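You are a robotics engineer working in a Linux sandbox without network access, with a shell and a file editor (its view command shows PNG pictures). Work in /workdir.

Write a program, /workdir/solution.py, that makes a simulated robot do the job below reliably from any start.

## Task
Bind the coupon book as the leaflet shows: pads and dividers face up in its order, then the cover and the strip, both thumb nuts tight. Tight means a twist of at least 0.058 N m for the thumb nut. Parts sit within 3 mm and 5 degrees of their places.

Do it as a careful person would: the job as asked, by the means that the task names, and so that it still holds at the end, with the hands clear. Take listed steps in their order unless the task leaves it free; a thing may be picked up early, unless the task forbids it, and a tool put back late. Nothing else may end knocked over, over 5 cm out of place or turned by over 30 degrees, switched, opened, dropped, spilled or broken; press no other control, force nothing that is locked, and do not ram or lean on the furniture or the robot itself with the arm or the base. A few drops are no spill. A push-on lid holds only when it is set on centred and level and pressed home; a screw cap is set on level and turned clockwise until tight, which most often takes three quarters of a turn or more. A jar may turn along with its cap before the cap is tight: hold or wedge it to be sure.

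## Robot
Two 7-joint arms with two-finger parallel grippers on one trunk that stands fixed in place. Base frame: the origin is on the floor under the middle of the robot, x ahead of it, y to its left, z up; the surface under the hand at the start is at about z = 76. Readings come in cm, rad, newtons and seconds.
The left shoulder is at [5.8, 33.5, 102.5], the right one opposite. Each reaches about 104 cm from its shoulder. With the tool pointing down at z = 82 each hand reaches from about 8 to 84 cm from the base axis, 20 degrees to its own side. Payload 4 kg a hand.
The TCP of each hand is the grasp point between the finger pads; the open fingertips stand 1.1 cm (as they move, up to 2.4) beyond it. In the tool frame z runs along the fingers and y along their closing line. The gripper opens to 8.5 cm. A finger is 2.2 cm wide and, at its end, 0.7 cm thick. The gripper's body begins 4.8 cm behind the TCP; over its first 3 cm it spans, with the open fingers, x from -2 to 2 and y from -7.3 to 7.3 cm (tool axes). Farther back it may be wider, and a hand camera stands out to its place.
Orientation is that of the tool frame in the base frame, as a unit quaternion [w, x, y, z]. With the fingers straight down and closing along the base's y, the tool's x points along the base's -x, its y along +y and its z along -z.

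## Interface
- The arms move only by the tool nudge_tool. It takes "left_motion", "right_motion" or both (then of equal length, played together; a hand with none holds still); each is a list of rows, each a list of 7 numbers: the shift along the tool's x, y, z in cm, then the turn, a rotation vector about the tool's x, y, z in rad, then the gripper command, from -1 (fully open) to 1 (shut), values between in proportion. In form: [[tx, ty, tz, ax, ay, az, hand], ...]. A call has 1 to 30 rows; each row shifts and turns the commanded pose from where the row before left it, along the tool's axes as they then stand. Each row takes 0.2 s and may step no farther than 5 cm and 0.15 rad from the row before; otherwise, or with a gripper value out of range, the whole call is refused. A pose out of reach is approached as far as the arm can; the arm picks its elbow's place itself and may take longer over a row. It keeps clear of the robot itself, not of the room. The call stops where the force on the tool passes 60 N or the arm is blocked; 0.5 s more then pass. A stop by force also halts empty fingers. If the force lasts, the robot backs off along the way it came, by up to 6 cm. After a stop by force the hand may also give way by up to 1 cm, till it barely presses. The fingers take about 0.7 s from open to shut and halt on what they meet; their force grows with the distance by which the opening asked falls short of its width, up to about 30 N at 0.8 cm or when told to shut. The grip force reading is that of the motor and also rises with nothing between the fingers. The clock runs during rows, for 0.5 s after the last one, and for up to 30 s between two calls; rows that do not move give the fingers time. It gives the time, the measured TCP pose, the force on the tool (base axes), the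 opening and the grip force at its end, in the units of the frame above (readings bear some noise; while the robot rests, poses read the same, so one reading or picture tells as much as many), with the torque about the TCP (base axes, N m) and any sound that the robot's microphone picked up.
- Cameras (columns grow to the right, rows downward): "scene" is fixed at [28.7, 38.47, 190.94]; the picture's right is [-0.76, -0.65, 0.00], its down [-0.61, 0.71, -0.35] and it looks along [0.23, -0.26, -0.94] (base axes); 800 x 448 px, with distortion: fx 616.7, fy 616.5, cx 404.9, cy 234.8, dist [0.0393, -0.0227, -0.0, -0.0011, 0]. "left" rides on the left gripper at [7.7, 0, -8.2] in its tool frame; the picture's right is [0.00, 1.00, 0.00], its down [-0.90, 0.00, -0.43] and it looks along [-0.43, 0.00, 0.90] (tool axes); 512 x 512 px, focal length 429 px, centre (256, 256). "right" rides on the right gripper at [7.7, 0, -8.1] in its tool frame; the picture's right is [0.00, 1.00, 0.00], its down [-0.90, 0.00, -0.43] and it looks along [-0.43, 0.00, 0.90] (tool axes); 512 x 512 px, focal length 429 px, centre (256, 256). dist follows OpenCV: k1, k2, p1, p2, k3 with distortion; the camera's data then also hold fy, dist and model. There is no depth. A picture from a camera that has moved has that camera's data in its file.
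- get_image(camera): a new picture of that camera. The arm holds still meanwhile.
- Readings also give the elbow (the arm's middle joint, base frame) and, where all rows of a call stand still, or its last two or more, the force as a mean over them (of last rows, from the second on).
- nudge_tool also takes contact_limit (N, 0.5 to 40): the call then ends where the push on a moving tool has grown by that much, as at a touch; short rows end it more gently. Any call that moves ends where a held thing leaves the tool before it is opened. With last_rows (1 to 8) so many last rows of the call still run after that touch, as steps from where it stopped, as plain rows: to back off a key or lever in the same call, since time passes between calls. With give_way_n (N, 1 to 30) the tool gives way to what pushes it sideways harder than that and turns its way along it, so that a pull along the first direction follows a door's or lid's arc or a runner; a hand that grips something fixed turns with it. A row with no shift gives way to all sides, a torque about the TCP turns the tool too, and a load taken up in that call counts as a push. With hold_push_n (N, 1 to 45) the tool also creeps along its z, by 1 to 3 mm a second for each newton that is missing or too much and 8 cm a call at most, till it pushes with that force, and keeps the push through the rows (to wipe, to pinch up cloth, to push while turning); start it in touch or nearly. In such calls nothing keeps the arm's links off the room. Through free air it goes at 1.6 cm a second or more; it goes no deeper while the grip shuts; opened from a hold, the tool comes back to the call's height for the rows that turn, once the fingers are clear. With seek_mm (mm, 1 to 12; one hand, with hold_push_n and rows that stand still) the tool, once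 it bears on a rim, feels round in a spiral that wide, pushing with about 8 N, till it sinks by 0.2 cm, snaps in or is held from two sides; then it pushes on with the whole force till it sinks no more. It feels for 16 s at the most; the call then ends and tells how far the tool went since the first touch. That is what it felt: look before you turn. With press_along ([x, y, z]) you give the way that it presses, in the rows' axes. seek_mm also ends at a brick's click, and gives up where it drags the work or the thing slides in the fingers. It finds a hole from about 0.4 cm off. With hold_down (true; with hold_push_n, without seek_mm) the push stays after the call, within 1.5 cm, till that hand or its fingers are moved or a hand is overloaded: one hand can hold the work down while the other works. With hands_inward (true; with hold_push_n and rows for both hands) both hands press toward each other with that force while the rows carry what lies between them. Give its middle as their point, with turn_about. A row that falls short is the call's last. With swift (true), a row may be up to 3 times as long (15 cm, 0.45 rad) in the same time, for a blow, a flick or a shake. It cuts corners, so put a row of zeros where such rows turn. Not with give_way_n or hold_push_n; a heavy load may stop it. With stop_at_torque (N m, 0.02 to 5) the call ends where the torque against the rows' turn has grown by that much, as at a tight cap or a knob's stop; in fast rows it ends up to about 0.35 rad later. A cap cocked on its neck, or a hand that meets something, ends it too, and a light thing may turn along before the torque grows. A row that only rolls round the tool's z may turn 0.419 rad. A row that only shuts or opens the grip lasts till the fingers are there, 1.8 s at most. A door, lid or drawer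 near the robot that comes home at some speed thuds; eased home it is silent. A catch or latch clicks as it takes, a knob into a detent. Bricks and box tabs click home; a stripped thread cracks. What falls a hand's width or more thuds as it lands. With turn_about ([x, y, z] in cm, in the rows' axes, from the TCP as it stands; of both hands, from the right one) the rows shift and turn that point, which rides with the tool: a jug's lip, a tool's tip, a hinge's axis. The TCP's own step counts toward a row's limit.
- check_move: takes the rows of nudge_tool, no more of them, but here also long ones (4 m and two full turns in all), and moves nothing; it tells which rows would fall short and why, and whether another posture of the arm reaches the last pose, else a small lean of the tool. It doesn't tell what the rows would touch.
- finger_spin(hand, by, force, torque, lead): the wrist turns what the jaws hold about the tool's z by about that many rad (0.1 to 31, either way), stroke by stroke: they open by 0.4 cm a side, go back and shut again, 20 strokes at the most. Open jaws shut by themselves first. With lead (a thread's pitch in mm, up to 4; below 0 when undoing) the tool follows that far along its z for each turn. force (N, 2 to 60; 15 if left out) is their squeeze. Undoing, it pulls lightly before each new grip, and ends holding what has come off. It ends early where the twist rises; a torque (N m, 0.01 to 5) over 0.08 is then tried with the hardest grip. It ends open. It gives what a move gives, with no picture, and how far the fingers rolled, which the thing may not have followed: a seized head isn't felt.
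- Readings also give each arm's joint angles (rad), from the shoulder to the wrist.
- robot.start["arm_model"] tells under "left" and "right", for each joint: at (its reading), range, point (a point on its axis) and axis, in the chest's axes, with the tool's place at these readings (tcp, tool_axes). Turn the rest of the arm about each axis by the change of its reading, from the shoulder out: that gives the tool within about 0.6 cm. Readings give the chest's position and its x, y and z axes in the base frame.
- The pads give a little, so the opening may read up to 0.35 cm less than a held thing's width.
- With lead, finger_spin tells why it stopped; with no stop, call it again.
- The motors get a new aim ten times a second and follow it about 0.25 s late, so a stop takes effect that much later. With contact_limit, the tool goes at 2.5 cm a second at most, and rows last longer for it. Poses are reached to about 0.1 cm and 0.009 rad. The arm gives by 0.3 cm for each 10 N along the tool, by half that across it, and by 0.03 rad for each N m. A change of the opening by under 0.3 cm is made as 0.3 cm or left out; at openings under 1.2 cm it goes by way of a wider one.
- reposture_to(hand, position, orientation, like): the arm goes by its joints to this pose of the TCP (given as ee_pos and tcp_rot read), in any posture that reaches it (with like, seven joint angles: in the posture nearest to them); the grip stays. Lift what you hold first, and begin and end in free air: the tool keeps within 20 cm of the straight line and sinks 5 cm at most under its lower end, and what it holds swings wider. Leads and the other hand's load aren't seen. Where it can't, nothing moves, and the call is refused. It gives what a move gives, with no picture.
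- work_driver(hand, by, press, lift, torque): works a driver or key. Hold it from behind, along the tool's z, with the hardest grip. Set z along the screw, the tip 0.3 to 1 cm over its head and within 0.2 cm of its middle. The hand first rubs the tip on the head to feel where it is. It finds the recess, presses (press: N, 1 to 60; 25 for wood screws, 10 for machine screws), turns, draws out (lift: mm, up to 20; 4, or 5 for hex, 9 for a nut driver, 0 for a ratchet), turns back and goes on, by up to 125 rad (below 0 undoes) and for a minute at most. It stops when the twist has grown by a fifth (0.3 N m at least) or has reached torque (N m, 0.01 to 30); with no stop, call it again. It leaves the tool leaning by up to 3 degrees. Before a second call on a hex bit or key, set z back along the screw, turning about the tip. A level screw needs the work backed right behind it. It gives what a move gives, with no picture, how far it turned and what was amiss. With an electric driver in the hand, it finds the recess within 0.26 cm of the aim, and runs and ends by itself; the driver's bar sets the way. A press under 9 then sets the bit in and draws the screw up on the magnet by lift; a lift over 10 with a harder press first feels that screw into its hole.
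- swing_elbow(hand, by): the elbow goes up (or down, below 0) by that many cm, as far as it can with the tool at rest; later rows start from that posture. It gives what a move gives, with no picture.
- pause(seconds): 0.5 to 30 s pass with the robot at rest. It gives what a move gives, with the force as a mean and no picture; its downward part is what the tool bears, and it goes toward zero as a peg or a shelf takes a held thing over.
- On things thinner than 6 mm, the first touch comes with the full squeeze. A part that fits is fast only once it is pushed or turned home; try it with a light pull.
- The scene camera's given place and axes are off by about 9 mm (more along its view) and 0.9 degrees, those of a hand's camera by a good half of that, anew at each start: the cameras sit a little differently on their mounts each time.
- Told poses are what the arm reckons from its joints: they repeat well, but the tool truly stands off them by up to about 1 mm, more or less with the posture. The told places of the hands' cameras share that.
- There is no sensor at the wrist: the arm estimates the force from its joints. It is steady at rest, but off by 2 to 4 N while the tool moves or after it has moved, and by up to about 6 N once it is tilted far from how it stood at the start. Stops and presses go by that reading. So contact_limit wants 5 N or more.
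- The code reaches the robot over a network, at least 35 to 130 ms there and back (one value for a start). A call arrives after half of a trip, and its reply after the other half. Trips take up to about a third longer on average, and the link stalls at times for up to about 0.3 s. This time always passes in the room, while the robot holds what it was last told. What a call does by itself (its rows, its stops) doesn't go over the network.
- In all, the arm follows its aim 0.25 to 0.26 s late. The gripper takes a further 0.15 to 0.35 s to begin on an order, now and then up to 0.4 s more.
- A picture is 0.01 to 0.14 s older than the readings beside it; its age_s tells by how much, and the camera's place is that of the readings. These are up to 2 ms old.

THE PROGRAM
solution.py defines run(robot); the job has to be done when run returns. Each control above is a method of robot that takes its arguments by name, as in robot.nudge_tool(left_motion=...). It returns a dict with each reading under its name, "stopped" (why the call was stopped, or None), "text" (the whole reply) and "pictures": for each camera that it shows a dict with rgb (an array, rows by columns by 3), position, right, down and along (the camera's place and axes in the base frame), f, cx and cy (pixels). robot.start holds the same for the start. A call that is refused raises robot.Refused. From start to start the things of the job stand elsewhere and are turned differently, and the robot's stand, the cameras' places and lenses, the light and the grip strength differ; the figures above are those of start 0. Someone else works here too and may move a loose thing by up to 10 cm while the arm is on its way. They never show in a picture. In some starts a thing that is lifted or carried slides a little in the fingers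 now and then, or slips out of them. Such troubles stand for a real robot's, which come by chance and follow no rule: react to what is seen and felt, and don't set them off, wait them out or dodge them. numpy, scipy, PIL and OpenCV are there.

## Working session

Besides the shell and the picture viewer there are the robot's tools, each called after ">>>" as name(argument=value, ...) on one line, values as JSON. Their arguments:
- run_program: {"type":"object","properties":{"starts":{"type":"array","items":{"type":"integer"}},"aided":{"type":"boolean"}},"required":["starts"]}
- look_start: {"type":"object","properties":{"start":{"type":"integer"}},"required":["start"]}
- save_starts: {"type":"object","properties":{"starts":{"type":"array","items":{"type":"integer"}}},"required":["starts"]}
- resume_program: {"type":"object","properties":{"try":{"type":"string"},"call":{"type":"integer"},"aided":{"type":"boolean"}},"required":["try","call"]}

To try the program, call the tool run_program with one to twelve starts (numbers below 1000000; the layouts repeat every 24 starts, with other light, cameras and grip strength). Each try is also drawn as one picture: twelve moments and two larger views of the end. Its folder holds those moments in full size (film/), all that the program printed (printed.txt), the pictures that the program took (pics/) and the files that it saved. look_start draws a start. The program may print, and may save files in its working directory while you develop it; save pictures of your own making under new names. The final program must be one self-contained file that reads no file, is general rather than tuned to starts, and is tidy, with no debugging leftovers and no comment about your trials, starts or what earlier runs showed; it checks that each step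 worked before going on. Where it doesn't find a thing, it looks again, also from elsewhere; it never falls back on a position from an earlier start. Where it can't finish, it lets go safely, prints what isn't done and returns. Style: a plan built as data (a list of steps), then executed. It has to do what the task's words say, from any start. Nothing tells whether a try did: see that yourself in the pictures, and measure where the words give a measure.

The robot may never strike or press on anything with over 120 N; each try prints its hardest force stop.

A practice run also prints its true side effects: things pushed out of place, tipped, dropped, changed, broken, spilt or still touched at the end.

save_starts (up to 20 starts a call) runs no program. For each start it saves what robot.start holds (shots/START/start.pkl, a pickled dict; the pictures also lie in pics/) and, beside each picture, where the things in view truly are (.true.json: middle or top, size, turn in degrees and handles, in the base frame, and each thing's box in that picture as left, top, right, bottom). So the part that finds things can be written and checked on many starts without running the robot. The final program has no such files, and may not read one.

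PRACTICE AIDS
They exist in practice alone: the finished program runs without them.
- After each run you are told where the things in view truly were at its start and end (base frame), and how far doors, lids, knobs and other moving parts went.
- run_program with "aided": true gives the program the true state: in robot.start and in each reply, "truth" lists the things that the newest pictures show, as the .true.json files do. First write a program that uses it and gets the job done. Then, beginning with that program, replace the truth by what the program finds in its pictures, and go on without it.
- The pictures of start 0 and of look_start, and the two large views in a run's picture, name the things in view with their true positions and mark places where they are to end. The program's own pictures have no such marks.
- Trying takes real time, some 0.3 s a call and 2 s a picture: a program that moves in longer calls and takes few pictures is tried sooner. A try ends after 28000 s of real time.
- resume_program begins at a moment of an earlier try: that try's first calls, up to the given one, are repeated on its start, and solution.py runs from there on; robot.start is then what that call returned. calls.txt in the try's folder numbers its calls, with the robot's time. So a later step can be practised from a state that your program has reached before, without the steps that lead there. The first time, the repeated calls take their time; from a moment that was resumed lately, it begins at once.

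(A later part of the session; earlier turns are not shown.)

```bash
cd /workdir; ls; ls src tmp runs | head -150; cat mk.sh; cat src/a_base.py src/b_rig.py
```

```text
__pycache__
crop.py
data
dv.py
kin.py
lib0.py
mk.sh
mm.py
mont.py
pics
runs
sel.py
shots
solution.py
src
start0
t1.py
t2.py
t3.py
tmp
tr.py
vis0.py
runs:
003_start8
004_start8
005_start9
006_start9
007_start9
008_start9
009_start9
010_start14
011_start14
012_start14
013_start14
014_start14
015_start14
016_start14
017_start0
017_start1
017_start10
017_start11
017_start13
017_start16
017_start18
017_start2
017_start27
017_start3
017_start6
017_start8
018_start1
018_start10
018_start18
018_start2
018_start6
018_start8
019_start1
019_start10
019_start18
019_start6

src:
a_base.py
b_rig.py
c_vision.py
d_desk.py
e_scout.py
z_dev.py

tmp:
a.png
aided_stack14.py
col.pkl
m0.png
m12.png
m18.png
m24.png
m6.png
o0
o1
t_board.py
t_col.py
t_first.py
t_show.py
t_surv.py
x_survey.py
#!/bin/sh
# mk.sh [extra]: final build without argument, dev build with one
cd /workdir
if [ -z "$1" ]; then cat src/[a-y]_*.py > solution.py; else cat src/[a-y]_*.py src/z_dev.py "$@" > solution.py; fi
python -m py_compile solution.py && wc -l solution.py
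"""Binds the coupon book: threads pads, dividers, cover and strip on the posts and tightens both thumb nuts.

Lengths are in cm, poses are 4x4 matrices in the base frame. A flat part's origin is the middle of its
underside; x runs along it, y toward its holes and z out of its face. The board's x runs to the reader's
right and its y toward the leaflet.
"""
from dataclasses import dataclass
from itertools import product

import cv2
import numpy as np
from scipy.optimize import linear_sum_assignment
from scipy.spatial.transform import Rotation


# ---------------------------------------------------------------- the job

@dataclass(frozen=True)
class Part:
    name: str
    length: float
    width: float
    thick: float
    colour: tuple
    hole_y: float = 1.8
    tab: float = 0.0
    spine: tuple = None
    daisy: tuple = None


def pad(shade, colour):
    return Part(shade + " pad", 12.0, 5.4, 0.6, colour, daisy=CREAM)


def divider(shade, colour):
    return Part(shade + " divider", 12.0, 5.4, 0.15, colour, tab=1.2)


# Colours are red, green and blue against the grey board, scaled so that the greatest is 1.
PURPLE, CREAM, BRASS = (0.83, 0.64, 1.0), (1.0, 0.93, 0.86), (1.0, 0.74, 0.28)
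BACK = Part("back cover", 12.4, 5.6, 0.3, PURPLE)
COVER = Part("front cover", 12.4, 5.6, 0.25, (1.0, 0.88, 0.83), spine=PURPLE)
STRIP = Part("binding strip", 10.8, 1.5, 0.3, BRASS, hole_y=0.0)
LAYERS = [
    pad("blue", (0.41, 0.71, 1.0)), divider("teal", (0.46, 1.0, 0.91)),
    pad("green", (0.63, 1.0, 0.46)), divider("brown", (1.0, 0.77, 0.52)),
    pad("yellow", (1.0, 0.9, 0.35)), divider("red", (1.0, 0.35, 0.34)),
    pad("orange", (1.0, 0.56, 0.19)), divider("white", (1.0, 0.97, 0.93)),
    pad("pink", (1.0, 0.6, 0.67)), COVER, STRIP,
]
PARTS = [BACK] + LAYERS
CARDS = PARTS[:-1]

HOLE_X, HOLE_RADIUS = 4.0, 0.3
POST_RADIUS, POST_HEIGHT = 0.225, 5.4
NUT_RADIUS, NUT_HEIGHT, NUT_SHOULDER, NUT_TOP_RADIUS = 0.8, 1.2, 0.9, 0.6
NUT_PITCH, TIGHT_TWIST = 0.08, 0.058
BOARD_LENGTH, BOARD_WIDTH, BOARD_TOP = 86.0, 26.0, 76.6
RAIL_HEIGHT, RAIL_WIDTH, RAIL_GAUGE = 0.8, 0.7, 5.2

HANDS = ("left", "right")
FULL_OPENING = 8.52
UPPER_ARM, FOREARM, WRIST_LENGTH = 42.1, 31.4, 30.95
ARM_SPAN = (26.0, 72.8)


class Trouble(Exception):
    """A step did not work out."""


# ---------------------------------------------------------------- geometry

UP = np.array([0.0, 0.0, 1.0])
FLIP = np.diag([1.0, -1.0, -1.0, 1.0])


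def pose(rotation, position):
    matrix = np.eye(4)
    matrix[:3, :3], matrix[:3, 3] = rotation, position
    return matrix


def shift(x=0.0, y=0.0, z=0.0):
    return pose(np.eye(3), (x, y, z))


def turn(axis, degrees):
    i, j = {"x": (1, 2), "y": (2, 0), "z": (0, 1)}[axis]
    matrix, angle = np.eye(4), np.radians(degrees)
    matrix[i, i] = matrix[j, j] = np.cos(angle)
    matrix[j, i], matrix[i, j] = np.sin(angle), -np.sin(angle)
    return matrix


def twist(six):
    """The pose made of a shift and a rotation vector."""
    return pose(cv2.Rodrigues(np.array(six[3:6], float))[0], six[:3])


def invert(matrix):
    return pose(matrix[:3, :3].T, -matrix[:3, :3].T @ matrix[:3, 3])


def apply(matrix, points):
    return np.asarray(points, float) @ matrix[:3, :3].T + matrix[:3, 3]


def rotation_vector(matrix):
    return Rotation.from_matrix(matrix[:3, :3]).as_rotvec()


def gap(a, b):
    """Distance and angle in degrees between two poses."""
    between = invert(a) @ b
    return np.linalg.norm(between[:3, 3]), np.degrees(np.linalg.norm(rotation_vector(between)))


def bearing(vector):
    return np.degrees(np.arctan2(vector[1], vector[0]))


def heading(matrix):
    return bearing(matrix[:, 0])


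def slope(matrix):
    """Degrees between a pose's z and the vertical."""
    return np.degrees(np.arccos(np.clip(matrix[2, 2], -1, 1)))


def level(matrix):
    return shift(*matrix[:3, 3]) @ turn("z", heading(matrix))


def wrap(degrees):
    return (degrees + 180) % 360 - 180


def unit(vector):
    return vector / np.linalg.norm(vector, axis=-1, keepdims=True)


def grid(*axes):
    return np.array(list(product(*axes)), float)


def part_points(part):
    """Points that span a flat part, in its own frame."""
    along = np.linspace(-part.length / 2, part.length / 2 + part.tab, 13)
    return grid(along, np.linspace(-part.width / 2, part.width / 2, 6), (0, part.thick))


def fingertip(opening):
    """How far the fingertips stand beyond the TCP."""
    return np.sqrt(5.715 ** 2 - (opening / 2 - 0.49) ** 2) - 3.254


def finger_sections(opening):
    """Sections of a finger from its tip to its knuckle: z, half thickness in x, inner y and outer y."""
    tip, half = fingertip(opening), opening / 2
    return np.array([(tip, 1.1, half, half + 0.7), (tip - 2.0, 1.1, half, half + 0.75),
                     (tip - 3.75, 1.4, half, half + 1.7), (tip - 5.1, 1.9, half, half + 3.1),
                     (-7.5, 2.0, 0.0, 6.3 + opening / 12)])


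def hand_points(opening):
    """Points that span the fingers, the gripper's body, its camera and the wrist, in the tool frame."""
    sections, points = finger_sections(opening), []
    tip = sections[0, 0]
    for z in (tip, tip - 0.5, tip - 1.1, tip - 2, tip - 3, tip - 3.75, tip - 5.1, -5.5, -7.5):
        thick, inner, outer = (np.interp(-z, -sections[:, 0], sections[:, k]) for k in (1, 2, 3))
        points.append(grid((-thick, 0, thick), (-outer, -inner, inner, outer), (z,)))
    around = np.radians(np.arange(0, 360, 30))
    for z, radius in ((-9, 3.9), (-13, 3.9), (-17, 4.6), (-24, 4.6), (-31, 4.8)):
        points.append(np.c_[radius * np.cos(around), radius * np.sin(around), np.full(12, z)])
    points.append(grid((5.6, 10.0), (-2.3, 0, 2.3), (-7.6, -11)))
    return np.vstack(points)


# ---------------------------------------------------------------- the arms

def split_lean(tool):
    """A tool's orientation as a lean away from straight down (a rotation vector) and a yaw in degrees."""
    axis = np.cross(-UP, tool[:3, 2])
    lean = axis / max(np.linalg.norm(axis), 1e-9) * np.arccos(np.clip(-tool[2, 2], -1, 1))
    return lean, heading(twist(np.r_[0, 0, 0, -lean]) @ tool)


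def between(start, goal, yaw_change, stride, swing):
    """Poses from start to goal, at most stride cm and swing degrees apart."""
    (lean0, yaw0), (lean1, yaw1) = split_lean(start), split_lean(goal)
    if yaw_change is None:
        yaw_change = wrap(yaw1 - yaw0)
    angle = abs(yaw_change) + np.degrees(np.linalg.norm(lean1 - lean0))
    travel = goal[:3, 3] - start[:3, 3]
    count = int(max(1, np.ceil(np.linalg.norm(travel) / stride), np.ceil(angle / swing)))
    return [twist(np.r_[start[:3, 3] + t * travel, lean0 + t * (lean1 - lean0)])
            @ turn("z", yaw0 + t * yaw_change) @ FLIP for t in np.arange(1, count + 1) / count]


class Arm:
    """One arm: its readings, the pose it was last told, and its moves."""

    def __init__(self, rig, name):
        self.rig, self.name = rig, name
        start = rig.robot.start
        chest = pose(np.transpose(start["chest axes"]), start["chest position"])
        self.shoulder = apply(chest, start["arm_model"][name]["point"][1])
        self.sense = np.sign(start["arm_model"][name]["axis"][0][2])
        self.aim, self.settled = self.tool, 1
        self.opening = self.read("width")
        self.mount = invert(self.tool) @ camera_pose(start["pictures"][name])
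        self.mount_error = np.eye(4)
        self.calibrated = False
        self.load = np.zeros((0, 3))

    def read(self, what):
        return self.rig.reading[f"{self.name}_{what}"]

    @property
    def tool(self):
        return pose(Rotation.from_quat(np.roll(self.read("tcp_rot"), -1)).as_matrix(), self.read("ee_pos"))

    def wrist_offset(self, tool):
        return tool[:3, 3] - WRIST_LENGTH * tool[:3, 2] - self.shoulder

    def reach_to_spare(self, tool):
        distance = np.linalg.norm(self.wrist_offset(tool))
        return min(distance - ARM_SPAN[0], ARM_SPAN[1] - distance)

    def winding(self, tool):
        """Degrees between the camera's side of the hand and the way from the shoulder to the wrist."""
        return wrap(split_lean(tool)[1] - bearing(self.wrist_offset(tool)))

    def wrist_bend(self, tool):
        """Degrees between the forearm and the tool, with the elbow up."""
        offset = self.wrist_offset(tool)
        span = np.linalg.norm(offset)
        droop = np.arccos(np.clip((span ** 2 + FOREARM ** 2 - UPPER_ARM ** 2) / (2 * span * FOREARM), -1, 1))
        forearm = twist(np.r_[0, 0, 0, droop * unit(np.cross(UP, offset))])[:3, :3] @ unit(offset)
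        return np.degrees(np.arccos(forearm @ tool[:3, 2]))

    def reaches(self, tool, spare=0.0):
        return self.reach_to_spare(tool) >= spare and abs(self.winding(tool)) < 135 and 35 < self.wrist_bend(tool) < 110

    def within_reach(self, tool):
        """The pose, drawn toward the shoulder or pushed from it as far as the arm's span asks."""
        offset = self.wrist_offset(tool)
        span = np.clip(np.linalg.norm(offset), *ARM_SPAN)
        outward = np.sqrt(max(span ** 2 - offset[2] ** 2, 100))
        return shift(*unit(offset[:2]) * outward - offset[:2]) @ tool

    def yaw_change(self, goal):
        """The turn to the goal that keeps the wrist's last joint off its stops."""
        now = self.winding(self.aim)
        now += 360 * round((self.sense * np.degrees(self.read("joint angles")[6]) - now) / 360)
        change = wrap(split_lean(goal)[1] - split_lean(self.aim)[1])
        return change + 360 * round((self.winding(goal) - now - change) / 360)

    def rows(self, poses, opening):
        """The rows that lead through the poses, rounded as the robot takes them, and where they end."""
        at, rows = self.aim, []
        for goal in poses:
            step = invert(at) @ goal
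            six = np.r_[np.round(step[:3, 3], 2), np.round(rotation_vector(step), 3)]
            rows.append([*six.tolist(), float(np.clip(1 - 2 * opening / FULL_OPENING, -1, 1))])
            at = at @ twist(six)
        return rows, at

    def can_follow(self, poses):
        sparse = poses[::-1][::-(-len(poses) // 30)][::-1]
        try:
            reply = self.rig.robot.check_move(**{self.name + "_motion": self.rows(sparse, self.opening)[0]})
        except self.rig.robot.Refused:
            return False
        return not any("short" in key for key in reply)

    def follow(self, poses, opening=None, **options):
        """Moves through the poses; tells whether the hand got to the last one."""
        self.opening = self.opening if opening is None else opening
        for first in range(0, len(poses), 30):
            rows, self.aim = self.rows(poses[first:first + 30], self.opening)
            self.rig.call("nudge_tool", **{self.name + "_motion": rows}, **options)
            distance, angle = gap(self.aim, self.tool)
            if self.rig.reading["stopped"] or distance > 0.6 or angle > 3:
                self.resume_here()
                return False
        self.settled += 1
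        self.aim = self.aim @ twist(self.lag() / min(self.settled, 8))
        return True

    def lag(self):
        error = invert(self.aim) @ self.tool
        return np.r_[error[:3, 3], rotation_vector(error)]

    def resume_here(self):
        self.aim, self.settled = self.tool, 1

    def line(self, goal, stride=2.0, opening=None, **options):
        return self.follow(between(self.aim, goal, None, stride, 6), opening, **options)

    def grip(self, opening):
        self.opening = opening
        rows = self.rows([self.aim], opening)[0]
        self.rig.call("nudge_tool", **{self.name + "_motion": rows})

    def holds(self, width):
        return abs(self.read("width") - width + 0.1) < 0.35 and self.read("grip_force") > 6

    def reposture(self, goal):
        swivel, roll = self.sense * np.radians([bearing(self.wrist_offset(goal)), self.winding(goal)])
        like = [swivel, 0.5, 0, 1.4, 0, 1.2, roll]
        orientation = np.roll(Rotation.from_matrix(goal[:3, :3]).as_quat(), 1)
        done = self.rig.call("reposture_to", hand=self.name, position=goal[:3, 3].tolist(),
                             orientation=orientation.tolist(), like=[float(angle) for angle in like])
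        self.resume_here()
        distance, angle = gap(self.tool, goal)
        return done and distance < 1 and angle < 4

    def resting_pose(self):
        outward = np.sign(self.shoulder[1])
        return shift(*self.shoulder + (20, 20 * outward, 7)) @ turn("z", 45 + 45 * outward) @ FLIP

    def look(self):
        picture = self.rig.robot.get_image(camera=self.name)["pictures"][self.name]
        return View(picture, self)


class Rig:
    def __init__(self, robot):
        self.robot, self.reading = robot, robot.start
        self.arms = [Arm(self, name) for name in HANDS]

    def other(self, arm):
        return self.arms[arm is self.arms[0]]

    def call(self, control, **arguments):
        """Makes a call that moves; after a refusal the readings are taken afresh."""
        try:
            self.reading = getattr(self.robot, control)(**arguments)
            return True
        except self.robot.Refused:
            self.reading = self.robot.pause(seconds=0.5)
            return False
```

```bash
cd /workdir; cat src/c_vision.py
```

```text
# ---------------------------------------------------------------- pictures

def camera_pose(picture):
    axes = np.transpose([picture["right"], picture["down"], picture["along"]])
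    return pose(Rotation.from_matrix(axes).as_matrix(), picture["position"])


def sample(image, pixels):
    """The image's values at these places, of any shape that ends in (column, row)."""
    flat = np.asarray(pixels, "f4").reshape(-1, 2)
    padded = np.vstack([flat, np.zeros((-len(flat) % 512, 2), "f4")]).reshape(-1, 512, 2)
    values = cv2.remap(image, padded, None, cv2.INTER_LINEAR, borderMode=cv2.BORDER_REPLICATE)
    return values.reshape(-1, *image.shape[2:])[:len(flat)].reshape(*np.shape(pixels)[:-1], *image.shape[2:])


class View:
    """A picture with its camera's place and a mask of what the hand leaves in sight."""

    def __init__(self, picture, arm=None):
        self.arm = arm
        self.image = cv2.GaussianBlur(picture["rgb"].astype("f4"), (0, 0), 0.7)
        self.told = camera_pose(picture)
        self.focal = np.array([picture["f"], picture.get("fy", picture["f"])])
        self.centre = np.array([picture["cx"], picture["cy"]]) - 0.5
        self.bend = np.asarray(picture.get("dist", np.zeros(5)), float)
        self.clear = np.zeros(self.image.shape[:2], "u1")
        self.clear[3:-3, 3:-3] = 1
        self.grey = np.ones(3)
        if arm:
            self.tool = pose(self.told[:3, :3] @ arm.mount[:3, :3].T, arm.read("ee_pos"))
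            for solid in finger_solids(arm.read("width")):
                self.hide(apply(self.tool, solid), 4 if arm.calibrated else 16)

    @property
    def camera(self):
        return self.tool @ self.arm.mount @ self.arm.mount_error if self.arm else self.told

    def project(self, points, camera=None):
        local = apply(invert(self.camera if camera is None else camera), points)
        flat = np.clip(local[..., :2] / np.maximum(local[..., 2:], 0.5), -3, 3)
        if self.bend.any():
            square = np.minimum((flat ** 2).sum(-1, keepdims=True), 1)
            flat = flat * (1 + self.bend[0] * square + self.bend[1] * square ** 2)
        return flat * self.focal + self.centre

    def hide(self, points, margin):
        """Masks what a convex solid covers."""
        hull = cv2.convexHull(np.round(self.project(points)).astype("i4"))
        cv2.fillConvexPoly(self.clear, hull, 0)
        cv2.polylines(self.clear, [hull], True, 0, 2 * margin)

    def sees(self, pixels):
        size = np.array(self.clear.shape[::-1]) - 1
        index = np.clip(np.round(pixels), 0, size).astype(int)
        return self.clear[index[..., 1], index[..., 0]] > 0

    def colours(self, points):
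        """The colours of those of the points that are in sight."""
        pixels = self.project(points)
        return sample(self.image, pixels)[self.sees(pixels)]

    def balance(self, board):
        """Takes the board's colour in this picture as grey."""
        colours = self.colours(apply(board, grid(map_axis(BOARD_LENGTH, 1), map_axis(BOARD_WIDTH, 1), (0,)))) + 1
        greys = colours[(colours.min(1) > 0.7 * colours.max(1)) & (colours.max(1) < 245)]
        if len(greys) > 20:
            self.grey = np.median(greys / greys.mean(1, keepdims=True), 0)

    def tint(self, points):
        """The points' colour, whatever the light, leaving out glare if it can; None if they are out of sight."""
        colours = self.colours(points) + 1
        if len(colours) < len(points) / 3:
            return None
        dull = colours[colours.max(1) < 245]
        colour = np.median(dull if len(dull) > len(colours) / 6 else colours, 0) / self.grey
        return colour / colour.max()

    def from_above(self, frame, length, width, step):
        """The picture laid on the frame's xy plane, centred on its origin, and where that is valid."""
        xs, ys = np.meshgrid(map_axis(length, step), map_axis(width, step))
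        pixels = self.project(apply(frame, np.dstack([xs, ys, 0 * xs])))
        blur = step * self.focal[0] / abs(self.camera[2, 3] - frame[2, 3]) / 3
        return sample(cv2.GaussianBlur(self.image, (0, 0), max(blur, 0.1)), pixels), self.sees(pixels)


def map_axis(size, step):
    return np.arange(-round(size / 2 / step), round(size / 2 / step) + 1) * step


def finger_solids(opening):
    sections = finger_sections(opening)
    return [np.vstack([grid((-thick, thick), (side * inner, side * outer), (z,))
                       for z, thick, inner, outer in sections[k:k + 2]])
            for side in (-1, 1) for k in range(len(sections) - 1)]


# ---------------------------------------------------------------- fitting edges
# A shape is a function of the eye's place in the thing's frame. It returns one row for each point on an
# edge seen from there: the point, the edge's direction and a weight.

def segment(a, b, count, weight=1.0):
    a, b = np.array(a, float), np.array(b, float)
    along = (np.arange(count)[:, None] + 1) / (count + 1)
    return np.c_[a + along * (b - a), np.tile(unit(b - a), (count, 1)), np.full(count, weight)]


def arc(centre, radius, middle, half, count, weight=1.0):
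    angles = middle + half * (2 * (np.arange(count) + 0.5) / count - 1)
    cos, sin = np.cos(angles), np.sin(angles)
    return np.c_[centre + radius * np.c_[cos, sin, 0 * cos], -sin, cos, 0 * cos, np.full(count, weight)]


def rim(part, eye, near=True, far=True, weight=1.0):
    """The silhouette of a flat part: lower edges on the sides that face the eye, upper ones on the others."""
    corners = np.array([(-1, -1), (1, -1), (1, 1), (-1, 1)]) * (part.length / 2, part.width / 2)
    edges = [np.zeros((0, 7))]
    for a, b in zip(corners, np.roll(corners, -1, 0)):
        facing = (eye[:2] - a) @ (b[1] - a[1], a[0] - b[0]) > 0
        if near if facing else far:
            z = 0 if facing == (eye[2] > 0) else part.thick
            edges.append(segment((*a, z), (*b, z), int(8 + 2 * np.linalg.norm(b - a)), weight))
    return np.vstack(edges)


def holes(part, eye):
    z = part.thick * (eye[2] > 0)
    return np.vstack([arc(np.array([x, part.hole_y, z]), HOLE_RADIUS, 0, np.pi, 12, 0.6) for x in (-HOLE_X, HOLE_X)])


def flanks(foot, radius, height, eye, count):
    """The two sides of an upright cylinder."""
    sides = [foot + side * radius * unit(np.cross(UP, eye - foot)) for side in (-1, 1)]
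    return np.vstack([segment(side, side + height * UP, count) for side in sides])


def posts(eye, above):
    return np.vstack([flanks(np.array([x, BACK.hole_y, above + 0.1]), POST_RADIUS, POST_HEIGHT - above - 0.3, eye, 12)
                      for x in (-HOLE_X, HOLE_X)])


def part_shape(part):
    if part is BACK:
        return book_shape([])
    return lambda eye: np.vstack([rim(part, eye), holes(part, eye)])


def stack_height(layers):
    return BACK.thick + sum(part.thick for part in layers)


def book_shape(layers):
    """The back cover with its posts and what lies on it."""
    def shape(eye):
        edges = [rim(BACK, eye, far=not layers), posts(eye, stack_height(layers))]
        for index in range(len(layers))[-2 if STRIP in layers else -1:]:
            origin = np.array([0, BACK.hole_y - layers[index].hole_y, stack_height(layers[:index])])
            strip = layers[index] is STRIP
            edges.append(rim(layers[index], eye - origin, near=strip, weight=0.4) + np.r_[origin, np.zeros(4)])
        return np.vstack(edges)
    return shape


def nut_shape(eye):
    front = np.arctan2(eye[1], eye[0])
    return np.vstack([arc(np.zeros(3), NUT_RADIUS, front, np.pi / 2, 14),
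                      flanks(np.zeros(3), NUT_RADIUS, NUT_SHOULDER, eye, 3),
                      arc(NUT_SHOULDER * UP, NUT_RADIUS, front + np.pi, np.pi / 2, 14, 0.5),
                      arc(NUT_HEIGHT * UP, NUT_TOP_RADIUS, 0, np.pi, 20)])


def nearest_edges(view, pixels, normals, reach):
    """How far along each normal the most telling edge lies, and its contrast; mere shading counts for less."""
    offsets = np.arange(-np.ceil(reach) - 1, np.ceil(reach) + 1.1, 0.5)
    line = pixels[:, None] + offsets[:, None] * normals[:, None]
    sideways = (normals[:, ::-1] * (1, -1))[:, None]
    profile = sum(sample(view.image, line + k * sideways) for k in (-1, 0, 1)) / 3 + 6
    change, shade = profile[:, 3:] - profile[:, :-3], unit(profile[:, 3:] + profile[:, :-3])
    strength = np.sqrt(np.maximum((change ** 2).sum(2) - 0.88 * (change * shade).sum(2) ** 2, 0))
    strength /= profile.mean((1, 2))[:, None]
    offsets = offsets[:-3] + 0.75
    before, here, after = strength[:, :-2], strength[:, 1:-1], strength[:, 2:]
    merit = np.sqrt(here) * (here >= before) * (here > after) * np.exp(-0.7 * (offsets[1:-1] / reach) ** 2)
    rows, best = np.arange(len(pixels)), merit.argmax(1)
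    a, b, c = before[rows, best], here[rows, best], after[rows, best]
    fine = np.clip(0.25 * (a - c) / np.minimum(a - 2 * b + c, -1e-6), -0.25, 0.25)
    return offsets[1:-1][best] + fine, b * (merit[rows, best] > 0)


class Match:
    """A shape's points in one view, each paired with the edge found near it."""

    def __init__(self, view, shape, placed, reach):
        self.view = view
        eye = apply(invert(placed), view.camera[:3, 3])
        edges = shape(eye)
        pixels = view.project(apply(placed, edges[:, :3]))
        along = view.project(apply(placed, edges[:, :3] + 0.01 * edges[:, 3:6])) - pixels
        normals = unit(along + 1e-9)[:, ::-1] * (1, -1)
        seen = view.sees(pixels) & (np.linalg.norm(along, axis=1) > 0.002 * view.focal[0] / np.linalg.norm(eye))
        self.points, self.normals, self.weights = edges[seen, :3], normals[seen], edges[seen, 6]
        self.in_sight = self.weights.sum() / edges[:, 6].sum()
        self.reach = max(2.5, reach * view.focal[0] / np.linalg.norm(eye))
        self.offsets, contrast = np.zeros(0), np.zeros(0)
        if seen.any():
            self.offsets, contrast = nearest_edges(view, pixels[seen], self.normals, self.reach)
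        self.targets = pixels[seen] + self.offsets[:, None] * self.normals
        self.trust = np.clip((contrast - 0.015) / 0.04, 0, 1)

    def misses(self, placed, camera=None):
        pixels = self.view.project(apply(placed, self.points), camera)
        return ((pixels - self.targets) * self.normals).sum(1) * self.weights * self.trust / max(0.5, self.reach / 6)


@dataclass
class Fit:
    pose: np.ndarray
    support: float
    in_sight: float

    def good(self, support=0.6, in_sight=0.5):
        return self.support >= support and self.in_sight >= in_sight


FLAT = (2, 2, 0.5, 1e-4, 1e-4, 0.3)
ON_BOARD = (2, 2, 0.01, 1e-4, 1e-4, 0.3)
FREE = (2, 2, 2, 0.2, 0.2, 0.3)
UPRIGHT = (2, 2, 0.02, 1e-4, 1e-4, 1e-4)
MOUNT_LEEWAY = (0.6, 0.6, 0.6, 0.015, 0.015, 0.015)
WIDE, NARROW = (0.9, 0.6, 0.35, 0.2, 0.1, 0.06), (0.3, 0.15, 0.08, 0.05)


def judge(shape, placed, views):
    """How much of the shape is in sight, and how much of that lies on edges."""
    matches = [Match(view, shape, placed, 0) for view in views]
    agreed = sum((m.weights * m.trust * (np.abs(m.offsets) < 1.3)).sum() for m in matches)
    return Fit(placed, agreed / max(sum(m.weights.sum() for m in matches), 1e-6), max(m.in_sight for m in matches))


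def fit(shape, start, views, leeway, reaches=WIDE):
    """Moves the shape from its start onto the edges in the views."""
    placed, change = start, np.zeros(6)
    for reach in reaches:
        matches = [Match(view, shape, placed, reach) for view in views]
        if sum(len(m.points) for m in matches) < 8:
            break
        change = gauss_newton(lambda x: np.concatenate([m.misses(start @ twist(x)) for m in matches]), change, leeway)
        placed = start @ twist(change)
    return judge(shape, placed, views)


def gauss_newton(misses, x, leeway):
    """Robust least squares; leeway tells how far from zero each unknown is likely to lie."""
    prior = 1 / np.square(leeway)
    for _ in range(4):
        now = misses(x)
        jacobian = np.transpose([(misses(x + 1e-5 * axis) - now) / 1e-5 for axis in np.eye(len(x))])
        weighted = jacobian.T / (1 + now ** 2)
        x = x - np.linalg.solve(weighted @ jacobian + np.diag(prior), weighted @ now + prior * x)
    return x


# ---------------------------------------------------------------- finding things

def slid(image, dx, dy):
    """The image as read dx columns and dy rows further on."""
    return cv2.warpAffine(image, np.float32([[1, 0, -dx], [0, 1, -dy]]), image.shape[1::-1])


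def find_rectangles(view, frame, length, width, part, yaws, step=0.2, least=0.45):
    """Level poses, best first, at which edges in the frame's plane form the part's outline."""
    image, valid = view.from_above(frame, length, width, step)
    if not valid.any():
        return []
    logs = np.log(image + 12)
    features = (logs - 0.5 * logs.mean(2, keepdims=True)).astype("f4")
    valid = cv2.erode(valid.astype("u1"), np.ones((3, 3)))[..., None]
    rows, columns = np.nonzero(valid[..., 0])
    slopes = [cv2.Sobel(features, -1, *order, scale=0.25) * valid for order in ((1, 0), (0, 1))]
    middle = (np.array(valid.shape[1::-1]) - 1) / 2
    found = []
    for yaw in yaws if len(rows) else ():
        spin = turn("z", yaw)[:2, :2]
        spread = (np.c_[columns, rows][::7] - middle) @ spin
        low = spread.min(0) - 2
        to_map, size = np.c_[spin, spin @ low + middle], tuple((spread.max(0) + 3 - low).astype(int).tolist())
        dx, dy = (cv2.warpAffine(spin[0, k] * slopes[0] + spin[1, k] * slopes[1], to_map, size,
                                 flags=cv2.INTER_LINEAR | cv2.WARP_INVERSE_MAP) for k in (0, 1))
        dx, dy = (np.linalg.norm(cv2.blur(d, box), axis=2) for d, box in ((dx, (1, 5)), (dy, (5, 1))))
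        ends = cv2.blur(cv2.dilate(np.clip((dx - dy) / 0.12, 0, 1), np.ones((1, 3))), (1, int(part.width / step) - 1))
        sides = cv2.blur(cv2.dilate(np.clip((dy - dx) / 0.12, 0, 1), np.ones((3, 1))), (int(part.length / step) - 1, 1))
        score = np.prod([slid(ends, k * part.length / 2 / step, 0) + 0.1 for k in (-1, 1)]
                        + [slid(sides, 0, k * part.width / 2 / step) + 0.1 for k in (-1, 1)], 0) ** 0.25 - 0.1
        score = cv2.GaussianBlur(score, (0, 0), 0.6)
        for row, column in zip(*np.nonzero((score > least) & (score == cv2.dilate(score, np.ones((7, 7)))))):
            found.append((score[row, column], (to_map @ (column, row, 1) - middle) * step, yaw))
    kept = []
    for score, place, yaw in sorted(found, key=lambda f: -f[0]):
        if all(np.linalg.norm(place - other) > 0.9 or abs(wrap(2 * (yaw - turned))) > 30 for other, turned in kept):
            kept.append((place, yaw))
    return [frame @ shift(*place, -part.thick) @ turn("z", yaw) for place, yaw in kept]


def hole_contrast(part, placed, views):
    """How much the places of the holes differ from the face around them; the lesser of the two."""
    contrasts = []
    for x in (-HOLE_X, HOLE_X):
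        centre, each = np.array([x, part.hole_y, part.thick]), []
        for view in views:
            inner, outer = (view.colours(apply(placed, arc(centre, radius, 0, np.pi, 12)[:, :3])) for radius in (0.17, 0.5))
            if len(inner) == len(outer) == 12:
                each.append(np.median(np.linalg.norm(np.log(inner + 12) - np.log(np.median(outer, 0) + 12), axis=1)))
        contrasts += [np.max(each)] if each else []
    return min(contrasts, default=0.0)


def holes_to_the_back(part, placed, views):
    return max((placed, placed @ turn("z", 180)), key=lambda option: hole_contrast(part, option, views))


def discord(part, placed, views):
    """How far the colours at this pose are from the part's."""
    half, face = part.length / 2, part.thick
    patches = [(grid(np.linspace(-3, 3, 9), part.hole_y + np.array([-0.3, 0.3]), (face,)), part.spine or part.colour)]
    if part is not STRIP:
        patches += [(grid(np.linspace(-2.5, half - 1, 10), np.linspace(-2, 0.7, 5), (face,)), part.colour),
                    (arc(np.array([-4.35, -0.62, face]), 0.55, 0, np.pi, 12)[:, :3], part.daisy or part.colour)]
    tints = [(view.tint(apply(placed, points)), colour) for view in views for points, colour in patches]
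    squares = [((tint - colour) ** 2).sum() for tint, colour in tints if tint is not None]
    return np.sqrt(np.mean(squares)) if squares else 1.0


def find_brass_spots(view, frame, length, width):
    """Places on the frame's plane, best first, that show a brass spot of a nut's size."""
    step = 0.15
    image, valid = view.from_above(frame @ shift(z=NUT_SHOULDER), length, width, step)
    logs = np.log(image / view.grey + 12)
    brass = (np.clip(logs[..., :2].mean(2) - logs[..., 2], 0, 0.6) * valid).astype("f4")
    spots = cv2.morphologyEx(brass, cv2.MORPH_TOPHAT, np.ones((17, 17)))
    spots = cv2.GaussianBlur(spots, (0, 0), 0.45 / step) - cv2.GaussianBlur(spots, (0, 0), 1.0 / step)
    rows, columns = np.nonzero((spots > 0.025) & (spots == cv2.dilate(spots, np.ones((9, 9)))))
    order = np.argsort(-spots[rows, columns])
    return [frame @ shift(map_axis(length, step)[columns[k]], map_axis(width, step)[rows[k]]) for k in order]


def holed_cards(view, frame, length, width):
    """The cards with two holes, of about a pad's size, that lie near the frame's plane."""
    part, shape = LAYERS[0], part_shape(LAYERS[0])
    fits = [fit(shape, holes_to_the_back(part, rough, [view]), [view], FLAT, NARROW)
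            for rough in find_rectangles(view, frame, length, width, part, range(0, 180, 4), 0.25)[:14]]
    return [f.pose for f in fits if f.good(0.92) and hole_contrast(part, f.pose, [view]) > 0.25]


def find_board(views, about, reach, step):
    """The board, a light rectangle on a dark top, within reach of the pose about; and how much of its rim shows."""
    size = BOARD_LENGTH + 2 * reach[0] + 4, BOARD_WIDTH + 2 * reach[1] + 4
    rises = 0
    for view in views:
        image, valid = view.from_above(about, *size, step)
        light = np.log(image.min(2) + 12)
        usable = cv2.erode(valid.astype("u1"), np.ones((5, 5)))
        dx, dy = (cv2.GaussianBlur(cv2.Sobel(light, -1, *order, scale=0.25), (5, 5), 0) * usable
                  for order in ((1, 0), (0, 1)))
        rises = np.maximum(rises, np.clip(np.array([dx, -dx, dy, -dy]) / 0.5, 0, 1))
    ends = [slid(cv2.blur(rises[k], (1, int(BOARD_WIDTH / step))), side * BOARD_LENGTH / 2 / step, 0)
            for k, side in ((0, -1), (1, 1))]
    sides = [slid(cv2.blur(rises[k], (int(BOARD_LENGTH / step), 1)), 0, side * BOARD_WIDTH / 2 / step)
             for k, side in ((2, -1), (3, 1))]
    xs, ys = np.meshgrid(map_axis(size[0], step), map_axis(size[1], step))
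    score = sum(ends + sides) / 4 * (np.abs(xs) <= reach[0]) * (np.abs(ys) <= reach[1])
    peak = np.unravel_index(score.argmax(), score.shape)
    return about @ shift(xs[peak], ys[peak]), score[peak]


def board_around(cards, views):
    """The board on which these cards lie, or None where they say too little."""
    if len(cards) < 2:
        return None
    headings = np.array([heading(card) for card in cards])
    apart = wrap(2 * (headings[:, None] - headings)) / 2
    chief = (np.abs(apart) < 5).sum(0).argmax()
    agreed = np.abs(apart[:, chief]) < 5
    middle = np.mean([card[:2, 3] for card in cards], 0, where=agreed[:, None])
    about = shift(*middle, BOARD_TOP) @ turn("z", headings[chief] + np.median(apart[agreed, chief]))
    if about[:2, 1] @ middle < 0:
        about = about @ turn("z", 180)
    places = apply(invert(about), [card[:3, 3] for card in cards])[agreed, :2]
    about = about @ shift(*(places.max(0) + places.min(0)) / 2)
    board, rim_seen = find_board(views, about, (BOARD_LENGTH / 2, BOARD_WIDTH / 2) - np.ptp(places, axis=0) / 2, 0.4)
    return board if agreed.sum() >= 2 and rim_seen > 0.3 else None
```

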